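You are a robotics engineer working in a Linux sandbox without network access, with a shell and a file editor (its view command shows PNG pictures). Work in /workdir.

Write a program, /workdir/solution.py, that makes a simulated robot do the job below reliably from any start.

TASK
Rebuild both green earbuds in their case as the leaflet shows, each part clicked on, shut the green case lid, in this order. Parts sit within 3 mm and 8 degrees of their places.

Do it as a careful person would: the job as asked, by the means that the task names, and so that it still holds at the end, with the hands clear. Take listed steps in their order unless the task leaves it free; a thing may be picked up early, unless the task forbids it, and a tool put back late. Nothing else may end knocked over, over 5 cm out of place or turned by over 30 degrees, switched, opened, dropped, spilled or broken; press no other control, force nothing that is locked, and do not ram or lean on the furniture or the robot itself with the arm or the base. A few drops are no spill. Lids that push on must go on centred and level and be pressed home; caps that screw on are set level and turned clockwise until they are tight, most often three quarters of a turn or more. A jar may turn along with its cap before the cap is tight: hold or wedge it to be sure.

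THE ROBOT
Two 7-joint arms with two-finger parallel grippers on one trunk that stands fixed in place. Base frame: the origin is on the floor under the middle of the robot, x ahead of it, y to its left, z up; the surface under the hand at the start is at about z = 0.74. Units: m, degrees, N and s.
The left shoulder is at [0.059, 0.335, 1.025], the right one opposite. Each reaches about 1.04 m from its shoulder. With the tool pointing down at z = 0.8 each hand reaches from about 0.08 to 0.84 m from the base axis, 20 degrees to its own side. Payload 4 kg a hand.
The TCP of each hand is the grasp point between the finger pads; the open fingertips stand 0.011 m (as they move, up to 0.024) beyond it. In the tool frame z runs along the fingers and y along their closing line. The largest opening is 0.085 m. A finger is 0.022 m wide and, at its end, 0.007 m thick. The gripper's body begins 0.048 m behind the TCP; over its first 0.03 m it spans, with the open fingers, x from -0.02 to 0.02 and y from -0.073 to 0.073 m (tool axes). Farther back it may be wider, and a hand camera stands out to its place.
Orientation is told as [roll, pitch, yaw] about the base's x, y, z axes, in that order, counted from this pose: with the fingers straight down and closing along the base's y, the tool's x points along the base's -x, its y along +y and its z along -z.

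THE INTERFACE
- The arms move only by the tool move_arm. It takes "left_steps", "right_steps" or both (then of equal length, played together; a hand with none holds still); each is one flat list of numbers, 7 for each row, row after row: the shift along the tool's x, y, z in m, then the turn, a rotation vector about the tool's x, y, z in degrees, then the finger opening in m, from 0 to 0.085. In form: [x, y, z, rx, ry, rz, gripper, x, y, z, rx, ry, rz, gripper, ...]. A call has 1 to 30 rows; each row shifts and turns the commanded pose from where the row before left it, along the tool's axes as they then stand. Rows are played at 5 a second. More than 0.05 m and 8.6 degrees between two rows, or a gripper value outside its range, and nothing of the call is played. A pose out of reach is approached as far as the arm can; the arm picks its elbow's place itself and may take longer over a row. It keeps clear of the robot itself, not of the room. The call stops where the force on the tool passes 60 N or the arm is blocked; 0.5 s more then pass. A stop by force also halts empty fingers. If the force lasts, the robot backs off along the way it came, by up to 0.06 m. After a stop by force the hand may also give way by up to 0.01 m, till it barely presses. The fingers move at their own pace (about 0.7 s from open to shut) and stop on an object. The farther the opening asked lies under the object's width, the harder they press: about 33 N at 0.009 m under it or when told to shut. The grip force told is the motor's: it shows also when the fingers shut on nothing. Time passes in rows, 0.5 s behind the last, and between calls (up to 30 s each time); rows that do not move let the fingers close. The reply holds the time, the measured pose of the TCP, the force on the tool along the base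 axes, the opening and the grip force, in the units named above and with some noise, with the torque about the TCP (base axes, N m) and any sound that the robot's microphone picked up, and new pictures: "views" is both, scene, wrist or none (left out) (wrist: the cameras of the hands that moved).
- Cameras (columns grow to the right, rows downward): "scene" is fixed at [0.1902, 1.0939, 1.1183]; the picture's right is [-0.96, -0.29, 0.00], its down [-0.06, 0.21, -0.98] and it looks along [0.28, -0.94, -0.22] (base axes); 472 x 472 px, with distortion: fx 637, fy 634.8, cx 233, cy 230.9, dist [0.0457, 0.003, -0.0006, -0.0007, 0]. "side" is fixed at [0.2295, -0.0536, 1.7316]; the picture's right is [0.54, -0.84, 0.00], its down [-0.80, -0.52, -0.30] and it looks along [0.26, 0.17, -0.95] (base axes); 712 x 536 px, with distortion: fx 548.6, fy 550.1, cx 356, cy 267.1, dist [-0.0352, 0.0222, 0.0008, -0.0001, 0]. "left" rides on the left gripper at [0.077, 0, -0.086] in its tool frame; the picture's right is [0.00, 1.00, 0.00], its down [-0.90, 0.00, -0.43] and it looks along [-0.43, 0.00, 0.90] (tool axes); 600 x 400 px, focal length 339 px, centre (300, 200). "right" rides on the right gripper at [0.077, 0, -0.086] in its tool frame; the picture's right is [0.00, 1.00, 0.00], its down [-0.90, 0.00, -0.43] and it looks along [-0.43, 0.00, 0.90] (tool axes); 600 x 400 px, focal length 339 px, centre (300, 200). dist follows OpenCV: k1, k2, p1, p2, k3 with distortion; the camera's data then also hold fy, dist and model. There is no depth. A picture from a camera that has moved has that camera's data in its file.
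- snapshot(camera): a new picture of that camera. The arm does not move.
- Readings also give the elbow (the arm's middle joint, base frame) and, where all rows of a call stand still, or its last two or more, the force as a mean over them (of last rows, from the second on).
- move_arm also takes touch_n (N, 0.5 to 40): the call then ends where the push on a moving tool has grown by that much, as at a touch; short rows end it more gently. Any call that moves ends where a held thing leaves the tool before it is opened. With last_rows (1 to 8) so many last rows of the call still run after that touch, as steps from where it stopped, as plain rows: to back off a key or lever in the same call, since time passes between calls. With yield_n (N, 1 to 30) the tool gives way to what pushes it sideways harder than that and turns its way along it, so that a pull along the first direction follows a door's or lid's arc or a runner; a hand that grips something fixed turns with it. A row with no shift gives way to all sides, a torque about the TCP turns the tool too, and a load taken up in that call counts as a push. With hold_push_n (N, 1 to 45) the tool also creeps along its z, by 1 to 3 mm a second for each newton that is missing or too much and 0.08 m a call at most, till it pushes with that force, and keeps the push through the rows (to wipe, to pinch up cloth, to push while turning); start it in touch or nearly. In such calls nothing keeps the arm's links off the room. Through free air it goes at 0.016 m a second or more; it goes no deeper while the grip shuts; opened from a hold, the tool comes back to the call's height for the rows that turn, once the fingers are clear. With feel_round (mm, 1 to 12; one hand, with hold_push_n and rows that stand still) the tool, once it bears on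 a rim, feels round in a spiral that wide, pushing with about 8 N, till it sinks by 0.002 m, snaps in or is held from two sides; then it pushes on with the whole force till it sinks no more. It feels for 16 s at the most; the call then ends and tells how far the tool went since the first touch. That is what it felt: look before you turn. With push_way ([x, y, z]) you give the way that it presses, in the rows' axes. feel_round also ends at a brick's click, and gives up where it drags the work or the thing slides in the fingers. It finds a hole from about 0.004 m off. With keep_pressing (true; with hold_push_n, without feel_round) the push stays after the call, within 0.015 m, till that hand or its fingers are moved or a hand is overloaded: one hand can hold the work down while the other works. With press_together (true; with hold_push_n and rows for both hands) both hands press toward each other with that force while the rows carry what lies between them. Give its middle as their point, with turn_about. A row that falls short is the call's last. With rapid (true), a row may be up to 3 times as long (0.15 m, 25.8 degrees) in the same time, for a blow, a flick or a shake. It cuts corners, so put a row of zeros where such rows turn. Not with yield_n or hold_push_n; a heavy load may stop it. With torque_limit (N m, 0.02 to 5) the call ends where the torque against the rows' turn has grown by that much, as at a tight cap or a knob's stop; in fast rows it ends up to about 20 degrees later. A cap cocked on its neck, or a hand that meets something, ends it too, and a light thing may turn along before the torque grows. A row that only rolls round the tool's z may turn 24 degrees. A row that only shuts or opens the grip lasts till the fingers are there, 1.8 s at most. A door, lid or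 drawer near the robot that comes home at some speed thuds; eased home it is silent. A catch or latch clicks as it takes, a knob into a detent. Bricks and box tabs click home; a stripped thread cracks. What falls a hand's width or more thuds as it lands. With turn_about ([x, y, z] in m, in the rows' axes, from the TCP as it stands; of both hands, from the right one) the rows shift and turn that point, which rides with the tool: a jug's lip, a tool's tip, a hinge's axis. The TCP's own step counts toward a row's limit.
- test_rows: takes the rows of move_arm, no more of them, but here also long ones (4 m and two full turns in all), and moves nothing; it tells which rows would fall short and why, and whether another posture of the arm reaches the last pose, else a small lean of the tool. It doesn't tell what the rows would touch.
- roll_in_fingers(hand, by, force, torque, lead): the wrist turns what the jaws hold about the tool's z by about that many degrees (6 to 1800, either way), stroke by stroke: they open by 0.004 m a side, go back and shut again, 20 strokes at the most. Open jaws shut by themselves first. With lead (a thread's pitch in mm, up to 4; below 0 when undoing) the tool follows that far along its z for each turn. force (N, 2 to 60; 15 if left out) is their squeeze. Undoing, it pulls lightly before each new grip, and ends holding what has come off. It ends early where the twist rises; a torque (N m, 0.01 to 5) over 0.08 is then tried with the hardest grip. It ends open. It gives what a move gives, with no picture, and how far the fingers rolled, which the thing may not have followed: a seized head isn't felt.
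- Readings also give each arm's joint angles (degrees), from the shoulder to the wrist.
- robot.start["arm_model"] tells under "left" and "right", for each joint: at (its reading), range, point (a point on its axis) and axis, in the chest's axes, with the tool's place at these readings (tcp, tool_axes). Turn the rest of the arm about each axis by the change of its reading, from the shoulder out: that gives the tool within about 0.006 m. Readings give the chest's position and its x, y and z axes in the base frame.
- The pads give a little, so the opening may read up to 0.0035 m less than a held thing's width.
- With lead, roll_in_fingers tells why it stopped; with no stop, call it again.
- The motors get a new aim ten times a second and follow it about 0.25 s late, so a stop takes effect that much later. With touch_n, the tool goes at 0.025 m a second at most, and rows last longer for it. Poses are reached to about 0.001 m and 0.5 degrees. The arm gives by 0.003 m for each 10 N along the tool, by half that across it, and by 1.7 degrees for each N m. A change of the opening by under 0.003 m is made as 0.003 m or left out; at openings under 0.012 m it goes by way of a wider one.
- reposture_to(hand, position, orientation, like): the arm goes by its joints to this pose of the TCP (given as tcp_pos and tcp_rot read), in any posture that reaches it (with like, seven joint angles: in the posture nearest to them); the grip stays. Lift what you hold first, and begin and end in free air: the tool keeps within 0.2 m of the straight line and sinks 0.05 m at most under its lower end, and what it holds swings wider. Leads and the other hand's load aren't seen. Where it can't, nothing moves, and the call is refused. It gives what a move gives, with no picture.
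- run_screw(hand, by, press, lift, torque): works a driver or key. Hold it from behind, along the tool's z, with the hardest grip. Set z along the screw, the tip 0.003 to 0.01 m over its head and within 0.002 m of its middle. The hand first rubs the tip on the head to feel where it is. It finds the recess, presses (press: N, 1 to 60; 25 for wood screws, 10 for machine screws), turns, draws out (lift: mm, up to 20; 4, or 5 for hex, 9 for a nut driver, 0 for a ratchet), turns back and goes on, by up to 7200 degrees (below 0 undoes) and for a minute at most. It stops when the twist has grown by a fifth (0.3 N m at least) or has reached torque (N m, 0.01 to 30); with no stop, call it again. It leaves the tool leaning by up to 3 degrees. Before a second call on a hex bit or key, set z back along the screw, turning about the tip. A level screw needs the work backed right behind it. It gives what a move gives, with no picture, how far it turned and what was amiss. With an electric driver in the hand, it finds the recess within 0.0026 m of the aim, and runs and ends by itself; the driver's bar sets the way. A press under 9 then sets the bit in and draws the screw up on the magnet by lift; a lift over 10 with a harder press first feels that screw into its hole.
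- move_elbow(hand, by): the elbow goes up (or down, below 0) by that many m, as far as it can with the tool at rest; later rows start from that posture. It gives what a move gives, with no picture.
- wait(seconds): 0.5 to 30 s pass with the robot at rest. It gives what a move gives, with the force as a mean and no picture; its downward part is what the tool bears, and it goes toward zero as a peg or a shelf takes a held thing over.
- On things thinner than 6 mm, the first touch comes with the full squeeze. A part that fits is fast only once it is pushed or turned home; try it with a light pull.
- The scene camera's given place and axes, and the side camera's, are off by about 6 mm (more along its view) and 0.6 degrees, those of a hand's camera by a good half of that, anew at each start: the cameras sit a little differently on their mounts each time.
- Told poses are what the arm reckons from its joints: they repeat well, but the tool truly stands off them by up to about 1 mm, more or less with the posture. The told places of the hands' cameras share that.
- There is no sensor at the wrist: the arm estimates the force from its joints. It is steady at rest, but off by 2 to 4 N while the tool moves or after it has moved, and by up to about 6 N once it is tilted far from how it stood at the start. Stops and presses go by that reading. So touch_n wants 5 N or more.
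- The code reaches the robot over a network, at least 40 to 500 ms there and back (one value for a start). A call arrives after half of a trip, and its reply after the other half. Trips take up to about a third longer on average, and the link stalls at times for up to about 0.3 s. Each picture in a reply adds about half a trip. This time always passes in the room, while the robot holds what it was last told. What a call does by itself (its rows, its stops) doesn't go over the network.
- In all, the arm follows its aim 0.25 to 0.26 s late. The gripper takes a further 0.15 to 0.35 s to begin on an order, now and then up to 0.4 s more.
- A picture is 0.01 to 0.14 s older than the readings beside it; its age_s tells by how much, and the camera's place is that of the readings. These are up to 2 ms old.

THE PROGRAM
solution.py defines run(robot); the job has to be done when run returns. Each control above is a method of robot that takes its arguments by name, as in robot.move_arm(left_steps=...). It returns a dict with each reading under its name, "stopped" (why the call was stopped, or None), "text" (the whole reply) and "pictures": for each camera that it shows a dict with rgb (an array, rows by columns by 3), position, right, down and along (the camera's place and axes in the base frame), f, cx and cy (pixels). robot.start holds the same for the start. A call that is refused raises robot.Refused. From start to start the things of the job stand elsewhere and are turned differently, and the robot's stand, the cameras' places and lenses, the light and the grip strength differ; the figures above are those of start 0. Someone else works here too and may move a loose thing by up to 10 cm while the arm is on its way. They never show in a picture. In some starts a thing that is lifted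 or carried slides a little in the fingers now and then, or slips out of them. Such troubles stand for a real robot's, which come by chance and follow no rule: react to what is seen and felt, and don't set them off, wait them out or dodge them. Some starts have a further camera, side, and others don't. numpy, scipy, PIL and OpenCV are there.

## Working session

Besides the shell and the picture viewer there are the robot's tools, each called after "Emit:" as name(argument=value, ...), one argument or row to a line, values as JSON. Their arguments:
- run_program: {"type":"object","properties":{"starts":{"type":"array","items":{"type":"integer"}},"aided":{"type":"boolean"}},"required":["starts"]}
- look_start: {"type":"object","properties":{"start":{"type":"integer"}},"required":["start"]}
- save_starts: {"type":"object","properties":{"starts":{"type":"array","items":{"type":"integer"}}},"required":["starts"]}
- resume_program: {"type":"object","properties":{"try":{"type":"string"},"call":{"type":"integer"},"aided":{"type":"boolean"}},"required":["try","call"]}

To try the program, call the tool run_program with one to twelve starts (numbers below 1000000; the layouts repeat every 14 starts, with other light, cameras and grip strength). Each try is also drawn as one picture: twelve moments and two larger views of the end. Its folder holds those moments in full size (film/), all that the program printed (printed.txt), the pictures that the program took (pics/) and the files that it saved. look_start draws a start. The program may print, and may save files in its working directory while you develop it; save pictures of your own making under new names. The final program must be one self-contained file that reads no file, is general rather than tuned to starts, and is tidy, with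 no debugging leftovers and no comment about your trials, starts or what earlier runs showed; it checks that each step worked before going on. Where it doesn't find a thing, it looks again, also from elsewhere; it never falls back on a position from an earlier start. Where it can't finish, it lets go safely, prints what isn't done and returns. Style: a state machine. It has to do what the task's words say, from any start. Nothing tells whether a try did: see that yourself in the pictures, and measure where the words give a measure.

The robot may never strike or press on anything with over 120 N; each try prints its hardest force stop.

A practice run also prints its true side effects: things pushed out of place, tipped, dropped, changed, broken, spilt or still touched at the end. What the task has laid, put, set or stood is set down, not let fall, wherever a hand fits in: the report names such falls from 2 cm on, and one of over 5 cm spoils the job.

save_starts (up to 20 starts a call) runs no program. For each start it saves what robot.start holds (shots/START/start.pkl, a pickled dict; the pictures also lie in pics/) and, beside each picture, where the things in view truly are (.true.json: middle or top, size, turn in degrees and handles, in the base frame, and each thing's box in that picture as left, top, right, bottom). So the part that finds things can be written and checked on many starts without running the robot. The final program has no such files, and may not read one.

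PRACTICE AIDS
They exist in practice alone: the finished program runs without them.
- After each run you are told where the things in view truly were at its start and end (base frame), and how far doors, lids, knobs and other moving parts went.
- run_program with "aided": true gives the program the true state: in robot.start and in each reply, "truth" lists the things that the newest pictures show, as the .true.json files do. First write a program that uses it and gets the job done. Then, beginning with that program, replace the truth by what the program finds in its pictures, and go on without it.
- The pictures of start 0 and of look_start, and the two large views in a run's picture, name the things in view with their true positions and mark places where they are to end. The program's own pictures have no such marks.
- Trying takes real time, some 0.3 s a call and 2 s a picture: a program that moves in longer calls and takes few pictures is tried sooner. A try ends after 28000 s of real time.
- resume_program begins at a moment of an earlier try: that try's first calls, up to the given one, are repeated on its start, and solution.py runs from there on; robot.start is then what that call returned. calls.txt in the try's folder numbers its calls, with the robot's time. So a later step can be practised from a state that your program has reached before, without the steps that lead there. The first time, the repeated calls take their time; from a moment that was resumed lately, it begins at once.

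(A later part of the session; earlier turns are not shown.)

```bash
cd /workdir && wc -l src/*.py dev/*.py dev/*.sh && cat src/a_hand.py
```

```text
   231 src/a_hand.py
   204 src/b_things.py
   443 src/c_see.py
   244 src/d_plan.py
   388 src/e_job.py
    44 dev/ba.py
    57 dev/base.py
    45 dev/cal.py
    48 dev/collect.py
    15 dev/crop.py
    10 dev/data.py
    53 dev/e1.py
    22 dev/e2.py
    26 dev/e3.py
    30 dev/e4.py
    24 dev/e5.py
    61 dev/fing.py
    38 dev/fing2.py
    63 dev/glob_fit.py
    15 dev/lay.py
    53 dev/m1.py
    11 dev/mos.py
    17 dev/off.py
    24 dev/prep.py
    19 dev/rep.py
     7 dev/resume.py
     5 dev/sub.py
    13 dev/t1.py
    15 dev/t10.py
    38 dev/t11.py
    20 dev/t12.py
    13 dev/t13.py
    15 dev/t2.py
     7 dev/t20.py
    11 dev/t21.py
    10 dev/t22.py
    20 dev/t3.py
    16 dev/t4.py
    33 dev/t5.py
    42 dev/t6.py
    12 dev/t7.py
     7 dev/t8.py
    28 dev/t9.py
    97 dev/trace.py
    32 dev/x_board.py
    27 dev/x_feel.py
    32 dev/x_grip.py
    20 dev/x_lid.py
    14 dev/x_peck.py
    14 dev/x_pull.py
     9 dev/x_pull2.py
    19 dev/x_pull3.py
    10 dev/x_settle.py
    15 dev/x_wig.py
     1 dev/build.sh
     2 dev/log.sh
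  2789 total
"""Rebuilds two earbuds in their case, step by step as on the leaflet, and shuts the lid.

Lengths are in mm and angles in degrees. A pose of a hand is (x, y, z, yaw, pitch): the point
between the shut fingertips, the turn about the vertical and the lean about the closing line.
"""
from collections import namedtuple
from functools import lru_cache
from itertools import product

import cv2
import numpy as np
from scipy.ndimage import gaussian_filter1d
from scipy.optimize import least_squares, minimize
from scipy.spatial import ConvexHull
from scipy.spatial.transform import Rotation

# ---------------------------------------------------------------------------------- the hands

TIP = 24.6                  # shut fingertips beyond the TCP
PAD_HALF, PAD_THICK = 11.0, 6.6
WIDE_OPEN = 85.0
SHOULDER = np.array([59.0, 335.0, 1025.0])
WRIST_BEHIND, ARM_REACH = 335.0, (300.0, 722.0)
USUAL_POSTURE = [-10.0, 30.0, -45.0, 83.0, 21.0, 75.0, 145.0]
YAW_RANGE = (-20.0, 285.0)  # of the left hand; the right one mirrors it
UP = np.array([0.0, 0.0, 1.0])
STILL = [0.0] * 6
DABS = np.array(list(product(np.arange(-2, 2.1, 0.2), repeat=2)))


class Setback(Exception):
    """A step did not go as meant; the text tells what was seen or felt."""


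def spin(axis, degrees):
    return Rotation.from_euler(axis, degrees, degrees=True).as_matrix()


def unit(vectors):
    return vectors / np.maximum(np.linalg.norm(vectors, axis=-1, keepdims=True), 1e-9)


def wrap(degrees, period=360.0):
    return (degrees + period / 2) % period - period / 2


def attitude(yaw, pitch=0.0):
    """The tool's axes. A negative pitch lowers the side that bears the camera."""
    c, s = np.cos(np.radians(yaw)), np.sin(np.radians(yaw))
    a, b = np.cos(np.radians(pitch)), np.sin(np.radians(pitch))
    return np.array([[-c * a, -s, -c * b], [-s * a, c, -s * b], [b, 0.0, -a]])


def turn_between(axes, new_axes):
    return Rotation.from_matrix(axes.T @ new_axes).as_rotvec(degrees=True)


def pose_at(point, yaw, pitch=0.0):
    return np.array([*point, yaw, pitch], float)


def shifted(pose, by):
    return pose + [*by, 0.0, 0.0]


def at_least(pose, height):
    return shifted(pose, max(0.0, height - pose[2]) * UP)


def drawn_back(opening):
    """How far the fingertips fall back along their arc at this opening."""
    return 57.15 - np.sqrt(57.15 ** 2 - (opening / 2 - 5.8) ** 2)


def between(start, end, step, turn=8.2):
    """Evenly spaced poses after start, up to end, that one row each can reach."""
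    span = end - start
    count = int(max(np.linalg.norm(span[:3]) / step, (abs(span[3]) + abs(span[4])) / turn)) + 1
    return [start + span * i / count for i in range(1, count + 1)]


class Hand:
    def __init__(self, robot, side):
        self.robot, self.side = robot, side
        self.sign = 1 if side == 'left' else -1
        self.shoulder = SHOULDER * [1, self.sign, 1]
        self.asked = WIDE_OPEN
        self.sounds = ''
        self.sunk = 0.0     # how far the aim lies under the fingertips while they bear on something
        self.read(robot.start)
        picture = robot.start['pictures'][side]
        self.told_lens_axes = self.axes.T @ picture_axes(picture)
        self.lens_axes = self.told_lens_axes
        self.lens_place = self.axes.T @ (1000 * np.array(picture['position']) - self.pose[:3])

    def read(self, reply):
        self.reply = reply
        self.axes = spin('xyz', reply[self.side + '_tcp_rot']) @ attitude(0)
        self.tcp = 1000 * np.array(reply[self.side + '_tcp_pos'])
        yaw = np.degrees(np.arctan2(-self.axes[0, 1], self.axes[1, 1]))
        pitch = np.degrees(np.arctan2(self.axes[2, 0], -self.axes[2, 2]))
        self.pose = pose_at(self.tcp + TIP * self.axes[:, 2], self.own_yaw(yaw), pitch)
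        self.push = reply[self.side + '_wrist_force'][2]
        self.opening = 1000 * reply[self.side + '_opening']
        self.squeeze = reply[self.side + '_grip_force']
        self.sounds += str(reply.get('heard') or '') + ' '

    def own_yaw(self, yaw):
        """The same heading, counted along the wrist's range."""
        middle = self.sign * np.mean(YAW_RANGE)
        return middle + wrap(yaw - middle)

    def reaches(self, pose):
        wrist = pose[:3] - WRIST_BEHIND * attitude(*pose[3:])[:, 2]
        return (YAW_RANGE[0] <= self.sign * pose[3] <= YAW_RANGE[1]
                and ARM_REACH[0] < np.linalg.norm(wrist - self.shoulder) < ARM_REACH[1])

    def can(self, poses):
        """Asks the robot whether the arm would get through these poses."""
        rows = [row for row in self.rows(poses, 400.0, 80.0) if row is not STILL]
        return len(rows) <= 30 and 'every row is in reach' in self.robot.test_rows(**self.steps(rows))['text']

    def rows(self, poses, step, turn=8.2):
        """Rows through the poses, with a rest at each so that no corner is cut."""
        rows, last, tcp, axes = [], self.pose, self.tcp, self.axes
        for goal in poses:
            for last in between(last, goal, step, turn):
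                new_axes = attitude(*last[3:])
                new_tcp = last[:3] - TIP * new_axes[:, 2]
                rows.append([*(axes.T @ (new_tcp - tcp)), *turn_between(axes, new_axes)])
                tcp, axes = new_tcp, new_axes
            rows.append(STILL)
        return rows

    def steps(self, rows):
        flat = [(*np.divide(row[:3], 1000), *row[3:], self.asked / 1000) for row in rows]
        return {self.side + '_steps': [float(value) for row in flat for value in row]}

    def play(self, rows, **options):
        """Plays the rows; tells whether they ran to their end."""
        for first in range(0, len(rows), 30):
            self.read(self.robot.move_arm(**self.steps(rows[first:first + 30]), **options))
            if self.reply['stopped']:
                return False
        return True

    def go(self, *poses, step=36.0):
        self.ease()
        if not self.play(self.rows(poses, step)):
            raise Setback(self.reply['stopped'])
        if np.linalg.norm((self.pose - poses[-1])[:3]) > 5:
            raise Setback(f'the {self.side} arm fell short')

    def settle(self, pose, across=0.35, along=0.35):
        """Comes at the pose again and again: each arrival scatters, and tiny steps are lost."""
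        self.ease()
        if np.abs(pose - self.pose).max() > 1.5:
            self.go(pose, step=12.0)
        for attempt in range(12):
            miss = pose - self.pose
            if np.hypot(*miss[:2]) < across and abs(miss[2]) < along and np.abs(miss[3:]).max() < 0.6:
                return
            turn = turn_between(self.axes, attitude(*pose[3:]))
            gain = max(0.35, 0.8 / (attempt + 1)) if np.abs(miss[:3]).max() < 0.8 else 0.9
            rise = self.axes.T @ (2.5 * UP)
            if not self.play([[*(rise + gain * self.axes.T @ miss[:3]), *(gain * turn)], [*-rise, 0, 0, 0], STILL]):
                raise Setback(self.reply['stopped'])

    def sink(self, depth, rows=1, **options):
        """Lowers the aim, whether or not the fingers can follow; tells whether it got there."""
        aim = self.pose[2] - self.sunk - depth
        ran = self.play([[*(self.axes.T @ (-depth / rows * UP)), 0, 0, 0]] * rows + [STILL] * 2, **options)
        self.sunk = (self.pose[2] - aim) * ran
        return ran

    def touch(self, gap):
        """Goes down onto what is expected that far below, and bears on it lightly."""
        self.ease()
        bottom = self.pose[2] - gap - 6
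        for _ in range(3):
            depth = self.pose[2] - bottom
            if self.sunk < 0.6 and depth > 2:
                self.sink(depth, int(depth), touch_n=6)
                self.sink(1.3 - self.sunk)

    def dab(self, level):
        """Dabs down at spot after spot round this one, the likeliest first, until the fingertips get under that level."""
        spots, odds = self.pose[:2] + DABS, np.exp(-np.sum(DABS ** 2, 1))
        rise = self.axes.T @ (2.2 * UP)
        for _ in range(45):
            if self.pose[2] < level:
                return True
            odds *= 1 - 0.85 * np.exp(-5 * np.sum((spots - self.pose[:2]) ** 2, 1))
            shift = self.axes.T @ [*(spots[np.argmax(odds)] - self.pose[:2]), 0]
            aim, steps = self.pose[2] - 2.2, (2 * rise, 0.8 * shift + rise, -rise, -rise, (self.sunk / 2.2 - 2) * rise)
            self.play([[*step, 0, 0, 0] for step in steps] + [STILL] * 2)
            self.sunk = self.pose[2] - aim
            if self.sunk < 1.3:
                self.touch(self.pose[2] - level)
        return False

    def press(self, force):
        """Bears down harder step by step, until something snaps or the force is reached."""
        for _ in range(int(force / 2) + 3):
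            if 'snap' in self.sounds or self.push > force:
                break
            self.sink(1.6)

    def ease(self):
        """Takes the aim back up to where the fingers are."""
        if self.sunk > 0.5:
            self.sink(-self.sunk)
        self.sunk = 0.0

    def holds(self):
        return self.squeeze > 2.0 and self.opening > 1.5

    def jaws(self, opening):
        self.asked = opening
        self.play([STILL])
        self.play([STILL] * 2)

    def picture(self):
        self.play([STILL], views='wrist')
        return self.reply['pictures'][self.side]


def picture_axes(picture):
    axes = np.array([picture['right'], picture['down'], picture['along']]).T
    return Rotation.from_matrix(axes).as_matrix()
```

```bash
cd /workdir && cat src/e_job.py
```

```text
# --------------------------------------------------------------------------------------- the job

PARK = np.array([350.0, 450.0, 975.0])
SURVEY = [(x, y, 260) for y in (110, -110, -330) for x in (-270, -140, -10)]
WIDER_SURVEY = SURVEY + [(x, y, 300) for y in (230, 40, -40, -230, -400) for x in (-200, -60, 60)]
MOST_SETBACKS, MOST_MOVES, MOST_SEARCHES = 9, 8, 4


class Job:
    """The state machine. Each state is a method that does one step, checks it and returns the next."""

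    def __init__(self, robot):
        self.robot = robot
        self.hands = [Hand(robot, 'left'), Hand(robot, 'right')]
        self.hand = self.hands[0]
        self.steps = list(product(LEAFLET_ORDER, WELLS))
        self.bench = None
        self.part, self.upright = None, False
        self.planned = self.grip = self.release = None
        self.mats = {}
        self.lid_shut = False
        self.setbacks = self.moves = self.searches = 0
        self.chance = np.random.default_rng(0)

    def run(self):
        state = self.wake
        while state:
            try:
                state = state()
            except (Setback, self.robot.Refused) as setback:
                print(f'{state.__name__}: {setback}')
                self.setbacks += 1
                state = self.recover if self.setbacks <= MOST_SETBACKS else self.finish if state != self.finish else None
        for kind, well in self.steps:
            print(f"Not done: the {kind.name} of the {'left' if well > 0 else 'right'} earbud.")
        print('Both earbuds are built and the lid is shut.' if self.lid_shut else 'Not done: shutting the lid.')

    # ------------------------------------------------------------------------------ moving about

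    def route(self, hand, start, goal, opening, grip=None):
        cloud = hand_points(opening)
        if grip:
            cloud = np.vstack([cloud, grip.held.out(self.part.kind.hull)])
        return find_route(hand, start, goal, cloud, self.bench.relief(without=grip and self.part), self.bench.case)

    def travel(self, goal, opening=None):
        """Goes up, across and down to the goal, if there is a way that the arm can take."""
        hand = self.hand
        route = self.route(hand, hand.pose, goal, opening or hand.opening, self.grip)
        if not (route and hand.can(route + [goal])):
            return False
        if route[0][2] > hand.pose[2] + 1:
            hand.go(route[0], step=15.0)
        if opening is not None and opening != hand.asked:
            hand.jaws(opening)
        hand.go(*route[1:], goal)
        return True

    def reach(self, goal, opening=None):
        if not self.travel(goal, opening):
            raise Setback(f'the {self.hand.side} hand has no clear way')

    def park(self):
        goal = pose_at(PARK * [1, self.hand.sign, 1], 0)
        if not (self.bench and self.travel(goal)):
            self.hand.go(at_least(self.hand.pose, BENCH + 100), goal)

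    def take_over(self, hand):
        if hand is not self.hand:
            self.park()
            self.hand = hand
        if hand in self.mats:
            self.bench.mat = self.mats[hand]

    def look(self):
        return Shot(self.hand).sort_colours(self.bench)

    def gate(self, well, pitch=0.0):
        return pose_at(self.bench.case.out(GATE + [0, well, 0]), self.bench.case.yaw, pitch)

    # ------------------------------------------------------------------------------ getting ready

    def wake(self):
        """Brings each arm into the posture that leaves its wrist the most room."""
        for hand in self.hands:
            if hand.reply[hand.side + '_joint angles'][1] < 0:
                hand.read(self.robot.reposture_to(hand=hand.side, position=list(hand.tcp / 1000), orientation=[0, 0, 0],
                                                  like=USUAL_POSTURE))
        return self.find_mat

    def find_mat(self):
        patches = [red_patch(Shot(hand)) for hand in self.hands]
        guesses = [np.vstack(found).mean(0) for found in [[patch for patch in patches if patch is not None]] if found]
        guesses += [np.array(place, float) for place in product((550, 400, 700), (0, 250, -250))]
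        self.hand = self.hands[1]
        for guess in guesses:
            for _ in range(3):
                self.take_over(self.hands[int(guess[1] < -150)])
                pose = lens_over(self.hand, np.array([guess[0] - 125, guess[1], BENCH + 350]))
                if pose is None:
                    break
                self.hand.go(pose)
                patch = red_patch(Shot(self.hand))
                if patch is None:
                    break
                middle, size, angle = cv2.minAreaRect(patch)
                guess = np.array(middle)
                if np.abs(np.sort(size) - MAT_SIZE).max() < 20:
                    self.bench = Bench(on_bench(*middle, wrap(angle, 90)))
                    return self.calibrate
        raise Setback('the red mat is nowhere in sight')

    def calibrate(self):
        """Finds each camera's true mount from the fingers in its picture, then measures the mat with it."""
        for hand in sorted(self.hands, key=lambda hand: hand is not self.hand):
            self.take_over(hand)
            case, shots = self.bench.case, []
            hand.go(pose_at(case.out([-90, 80 * hand.sign, 76]), 0))
            for opening in (22, 50, WIDE_OPEN):
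                hand.jaws(opening)
                shots.append(Shot(hand))
            mount, share = fit_lens(hand, shots)
            if share < 0.6:
                raise Setback(f'the {hand.side} fingers do not show clearly')
            hand.lens_place, hand.lens_axes = mount
            shots = []
            for place in ((-125, 110, 240), (-140, 40, 330), (-140, -90, 260)):
                hand.go(lens_over(hand, case.out(np.multiply(place, [1, hand.sign, 1]))))
                shots.append(Shot(hand))
            mat, share = fit_outline(shots, MAT_RING, self.bench.mat, (9, 6, 4, 2, 2), True)
            if share < 0.5:
                raise Setback("the mat's edges do not show clearly")
            self.mats[hand], self.bench = mat, Bench(mat)
        return self.survey

    def survey(self):
        """Looks over the whole bench for parts and for what is in the way; more widely each time."""
        places = [self.bench.case.out(place) for place in (WIDER_SURVEY if self.searches else SURVEY)]
        relief, shots = self.bench.relief(), []
        for hand in sorted(self.hands, key=lambda hand: hand is not self.hand):
            self.take_over(hand)
            for place in places:
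                jitter = self.chance.uniform(-25, 25, 3) * (self.searches > 1)
                pose = lens_over(hand, place + jitter, relief)
                if hand.sign * (place[1] - self.bench.case.place[1]) > 0 and pose is not None and self.travel(pose, WIDE_OPEN):
                    shots.append(self.look())
        self.bench.map_clutter(shots)
        self.bench.loose = find_parts(shots, self.bench)
        return self.choose

    # --------------------------------------------------------------------------- fetching a part

    def choose(self):
        """Picks a part for the next step of the leaflet, and the hand that is to fetch it."""
        if not self.steps:
            return self.shut_lid
        kind, loose = self.steps[0][0], self.bench.loose
        wanted = [step[0] for step in self.steps]
        parts = [part for part in loose if part.kind is kind][:wanted.count(kind)]
        parts = parts or [part for part in loose[::-1] if part.kind.mark == kind.mark
                          and sum(other.kind is part.kind for other in loose) > wanted.count(part.kind)]
        if not parts:
            print(f'No {kind.name} is in sight.')
            self.searches += 1
            return self.survey if self.searches < MOST_SEARCHES else self.finish

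        def effort(choice):
            part, hand = choice
            distance = np.linalg.norm((middle_of(part) - hand.shoulder)[:2])
            direct = distance < ARM_REACH[1] - 25 and serves_case(hand, kind, self.bench.case)
            return distance / 300 + 2 * (not direct) + 0.6 * (hand is not self.hand)

        self.part, hand = min(product(parts, self.hands), key=effort)
        self.take_over(hand)
        return self.study

    def note(self, part):
        """Puts newer knowledge of the chosen part in the place of the old; None if it is gone."""
        self.bench.loose = [part] * bool(part) + [other for other in self.bench.loose if other is not self.part]
        self.part = part

    def study(self):
        """Looks at the chosen part closely from three sides."""
        shots, sights = [], []
        for pose, sight in look_poses(self.hand, self.part, self.bench.relief(without=self.part)):
            if len(shots) < 3 and all(sight @ other < 0.9 for other in sights) and self.travel(pose, WIDE_OPEN):
                shots.append(self.look())
                sights.append(sight)
        if len(shots) < 2:
            self.take_over(self.hands[self.hand is self.hands[0]])
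            raise Setback(f'there is no good view of the {self.part.kind.name}')
        part, self.upright = examine(self.part, shots, self.bench)
        if part.score < 5 or part.match < (0.5 if self.upright or part.kind is not BOARD else 0.15):
            self.note(None)
            raise Setback(f'the {part.kind.name} is no longer where it was seen')
        self.note(part)
        return self.plan if part.kind is self.steps[0][0] else self.choose

    def plan(self):
        """Finds a grip that goes straight into the case, or else one that brings the part into the open."""
        part, (kind, well) = self.part, self.steps[0]
        relief = self.bench.relief(without=part)
        hands = sorted(self.hands, key=lambda hand: hand is not self.hand)
        for hand in hands:
            if self.upright and serves_case(hand, kind, self.bench.case):
                for grip in recipe_grips(hand, part, relief)[:8]:
                    if self.is_workable(grip, self.gate(well, kind.recipe.pitch)):
                        return self.begin(grip, None)
        self.moves += 1
        if self.moves > MOST_MOVES:
            return self.finish
        options = [option for hand in hands for option in moving_grips(hand, part, relief)]
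        options.sort(key=lambda option: 0.5 * (option[1].hand is not self.hand) - option[0]
                     + self.chance.normal(0, 0.2 * self.setbacks))
        for _, grip, pitch in options[:60]:
            for release in release_poses(grip.hand, kind, grip.held, pitch, self.bench, relief)[:5]:
                if self.is_workable(grip, release):
                    return self.begin(grip, release)
        raise Setback(f'no grip fits the {kind.name} where it lies')

    def is_workable(self, grip, goal):
        hand = grip.hand
        there = self.route(hand, hand.pose, grip.pose, grip.opening)
        onward = there and self.route(hand, grip.pose, goal, grip.opening, grip)
        return bool(onward) and hand.can([*there, grip.pose, *onward, goal])

    def begin(self, grip, release):
        if grip.hand is not self.hand:
            self.take_over(grip.hand)
            self.moves += release is None
            return self.study
        self.planned, self.release = grip, release
        return self.grasp

    def grasp(self):
        """Has a last look from just above, goes down round the part, grips and lifts it."""
        hand, grip, part = self.hand, self.planned, self.part
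        self.reach(shifted(grip.pose, 16 * UP), grip.opening)
        pose = grip.pose
        if self.upright:
            seen = fit_shifted(part, [self.look().evidence(middle_of(part))])
            shift = seen.frame.place - part.frame.place
            if seen.match < 0.3 or np.linalg.norm(shift) > 2.5:
                raise Setback(f'the {part.kind.name} has moved')
            pose = shifted(pose, shift / 2)
        hand.settle(shifted(pose, 3.5 * UP), along=0.8)
        if grip.floor is None:
            hand.sink(hand.pose[2] - pose[2], 4, touch_n=6)
        else:
            hand.touch(grip.lift + 3.5)
            level = hand.pose[2] + drawn_back(grip.opening)
            if abs(level - pose[2] + grip.lift + 0.5) > 1.8:
                raise Setback('the fingers did not come down on the floor')
            if grip.lift:
                hand.settle(pose_at([*pose[:2], level + grip.lift], *pose[3:]), across=0.5, along=0.3)
        hand.jaws(grip.squeeze)
        if not hand.holds():
            raise Setback(f'the fingers missed the {part.kind.name}')
        miss = (pose - hand.pose)[:3] @ hand.axes * [1, 0, 1]
        self.grip = grip._replace(held=Frame(grip.held.place + miss, grip.held.axes))
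        hand.go(shifted(hand.pose, 12 * UP), step=4.0)
        if not hand.holds():
            raise Setback(f'the {part.kind.name} slipped from the fingers')
        return self.bring if self.release is None else self.set_down

    def set_down(self):
        """Stands the held part on an open spot."""
        hand, grip = self.hand, self.grip
        self.reach(shifted(self.release, 9 * UP))
        hand.touch(9)
        hand.ease()
        frame = tool_at(hand.pose).carrying(grip.held)
        hand.jaws(grip.opening + 2)
        self.grip = None
        self.note(self.part._replace(frame=frame))
        hand.go(shifted(hand.pose, 22 * UP), step=6.0)
        return self.study

    # ------------------------------------------------------------------------------ putting it in

    def bring(self):
        """Carries the part to the front of the case and checks how it sits in the fingers."""
        hand, (kind, well) = self.hand, self.steps[0]
        pose = showing_pose(hand, kind, self.grip.held, self.bench, self.bench.relief(without=self.part))
        if pose is not None and self.travel(pose):
            slide = slide_in_fingers(self.look(), kind, self.grip.held).mean()
            if not hand.holds() or abs(slide) > 1.8 and self.setbacks < 4:
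                raise Setback(f'the {kind.name} has slid in the fingers')
        self.reach(self.gate(well, kind.recipe.pitch))
        return self.insert

    def measure_case(self, well, pitch=0.0):
        hand, bench = self.hand, self.bench
        place = bench.case.out([-80, well, 0]) - attitude(bench.case.yaw, pitch) @ hand.lens_place
        hand.go(pose_at([*place[:2], BENCH + CARRY + 2], bench.case.yaw, pitch), step=20.0)
        case, share = fit_outline([Shot(hand)], CASE_RING, bench.case, (4, 3, 2, 2), CASE_RING[:, 0] < 20)
        if share < 0.45:
            raise Setback("the case's rim does not show clearly")
        bench.case = case

    def insert(self):
        """Lowers the part into its seat and pushes it in as far as the fingers can follow."""
        hand, (kind, well) = self.hand, self.steps[0]
        self.measure_case(well, kind.recipe.pitch)
        seated = seating_pose(kind, well, self.bench.case, self.grip.held.place)
        hand.go(at_least(seated, hand.pose[2]), shifted(seated, 6 * UP), step=10.0)
        hand.settle(shifted(seated, 6 * UP), across=0.25, along=0.8)
        hand.sounds = ''
        hand.touch(6)
        hand.press(kind.recipe.push)
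        hand.ease()
        hand.jaws(kind.recipe.release)
        self.grip = None
        hand.go(at_least(hand.pose, BENCH + CARRY), step=6.0)
        return self.confirm if 'snap' in hand.sounds else self.press_home

    def press_home(self):
        """Presses on the part with the shut fingers."""
        hand, (kind, well) = self.hand, self.steps[0]
        top = kind.seat[1] + kind.size[2]
        pose = pose_at(self.bench.case.out([kind.seat[0] - 9 * (kind is BODY), well, top]), self.bench.case.yaw)
        hand.jaws(0)
        hand.go(at_least(pose, BENCH + CARRY + 2), shifted(pose, 5 * UP), step=10.0)
        hand.settle(shifted(pose, 5 * UP), across=0.6, along=0.8)
        hand.touch(5)
        hand.press(4 if kind is BODY else 22)
        height = hand.pose[2] - pose[2]
        hand.go(at_least(hand.pose, BENCH + CARRY), step=6.0)
        if 'snap' in hand.sounds or kind is BODY and -1.8 < height < 0.6:
            return self.confirm
        raise Setback(f'the {kind.name} did not go home')

    def confirm(self):
        kind, well = self.steps.pop(0)
        self.note(None)
        self.bench.built.append(Part(kind, self.bench.case.carrying(Frame(np.array([kind.seat[0], well, kind.seat[1]]), np.eye(3))), 0, 0))
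        self.hand.go(self.gate(well), step=20.0)
        self.setbacks = self.moves = self.searches = 0
        return self.choose

    def shut_lid(self):
        """Pushes the lid over from behind until its catch clicks."""
        case = self.bench.case
        behind = lid_pushing_pose(case, LID_OPEN, 14)
        self.take_over(min(self.hands, key=lambda hand: np.linalg.norm(hand.shoulder - behind[:3])))
        hand = self.hand
        self.reach(self.gate(0))
        hand.jaws(0)
        hand.go(at_least(hand.pose, BENCH + 92), at_least(behind, BENCH + 92), behind)
        hand.sounds = ''
        for angle in (LID_OPEN, 90, 75, 60, 45, 30, 20, 10, 5):
            hand.play(hand.rows([lid_pushing_pose(case, angle)], 4.0), touch_n=12)
        hand.touch(8)
        hand.press(10)
        height = hand.pose[2] - RIM_TOP - LID_DEPTH
        hand.go(at_least(hand.pose, BENCH + 92), step=10.0)
        if 'click' not in hand.sounds or abs(height) > 1.5:
            raise Setback('the lid did not click shut')
        self.lid_shut = True
        return self.finish

    # ----------------------------------------------------------------------------- after setbacks

    def recover(self):
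        hand = self.hand
        hand.ease()
        if self.grip and hand.holds():
            hand.go(at_least(hand.pose, BENCH + CARRY), step=8.0)
            relief = self.bench.relief(without=self.part)
            self.release = release_poses(hand, self.part.kind, self.grip.held, self.grip.pose[4], self.bench, relief)[0]
            return self.set_down
        self.grip = None
        if hand.asked < 20:
            hand.jaws(hand.opening + 4)
        hand.go(at_least(hand.pose, BENCH + CARRY), step=8.0)
        if not self.bench:
            return self.wake
        return self.calibrate if len(self.mats) < 2 else self.survey

    def finish(self):
        self.hand.jaws(30)
        self.park()


def run(robot):
    Job(robot).run()
```

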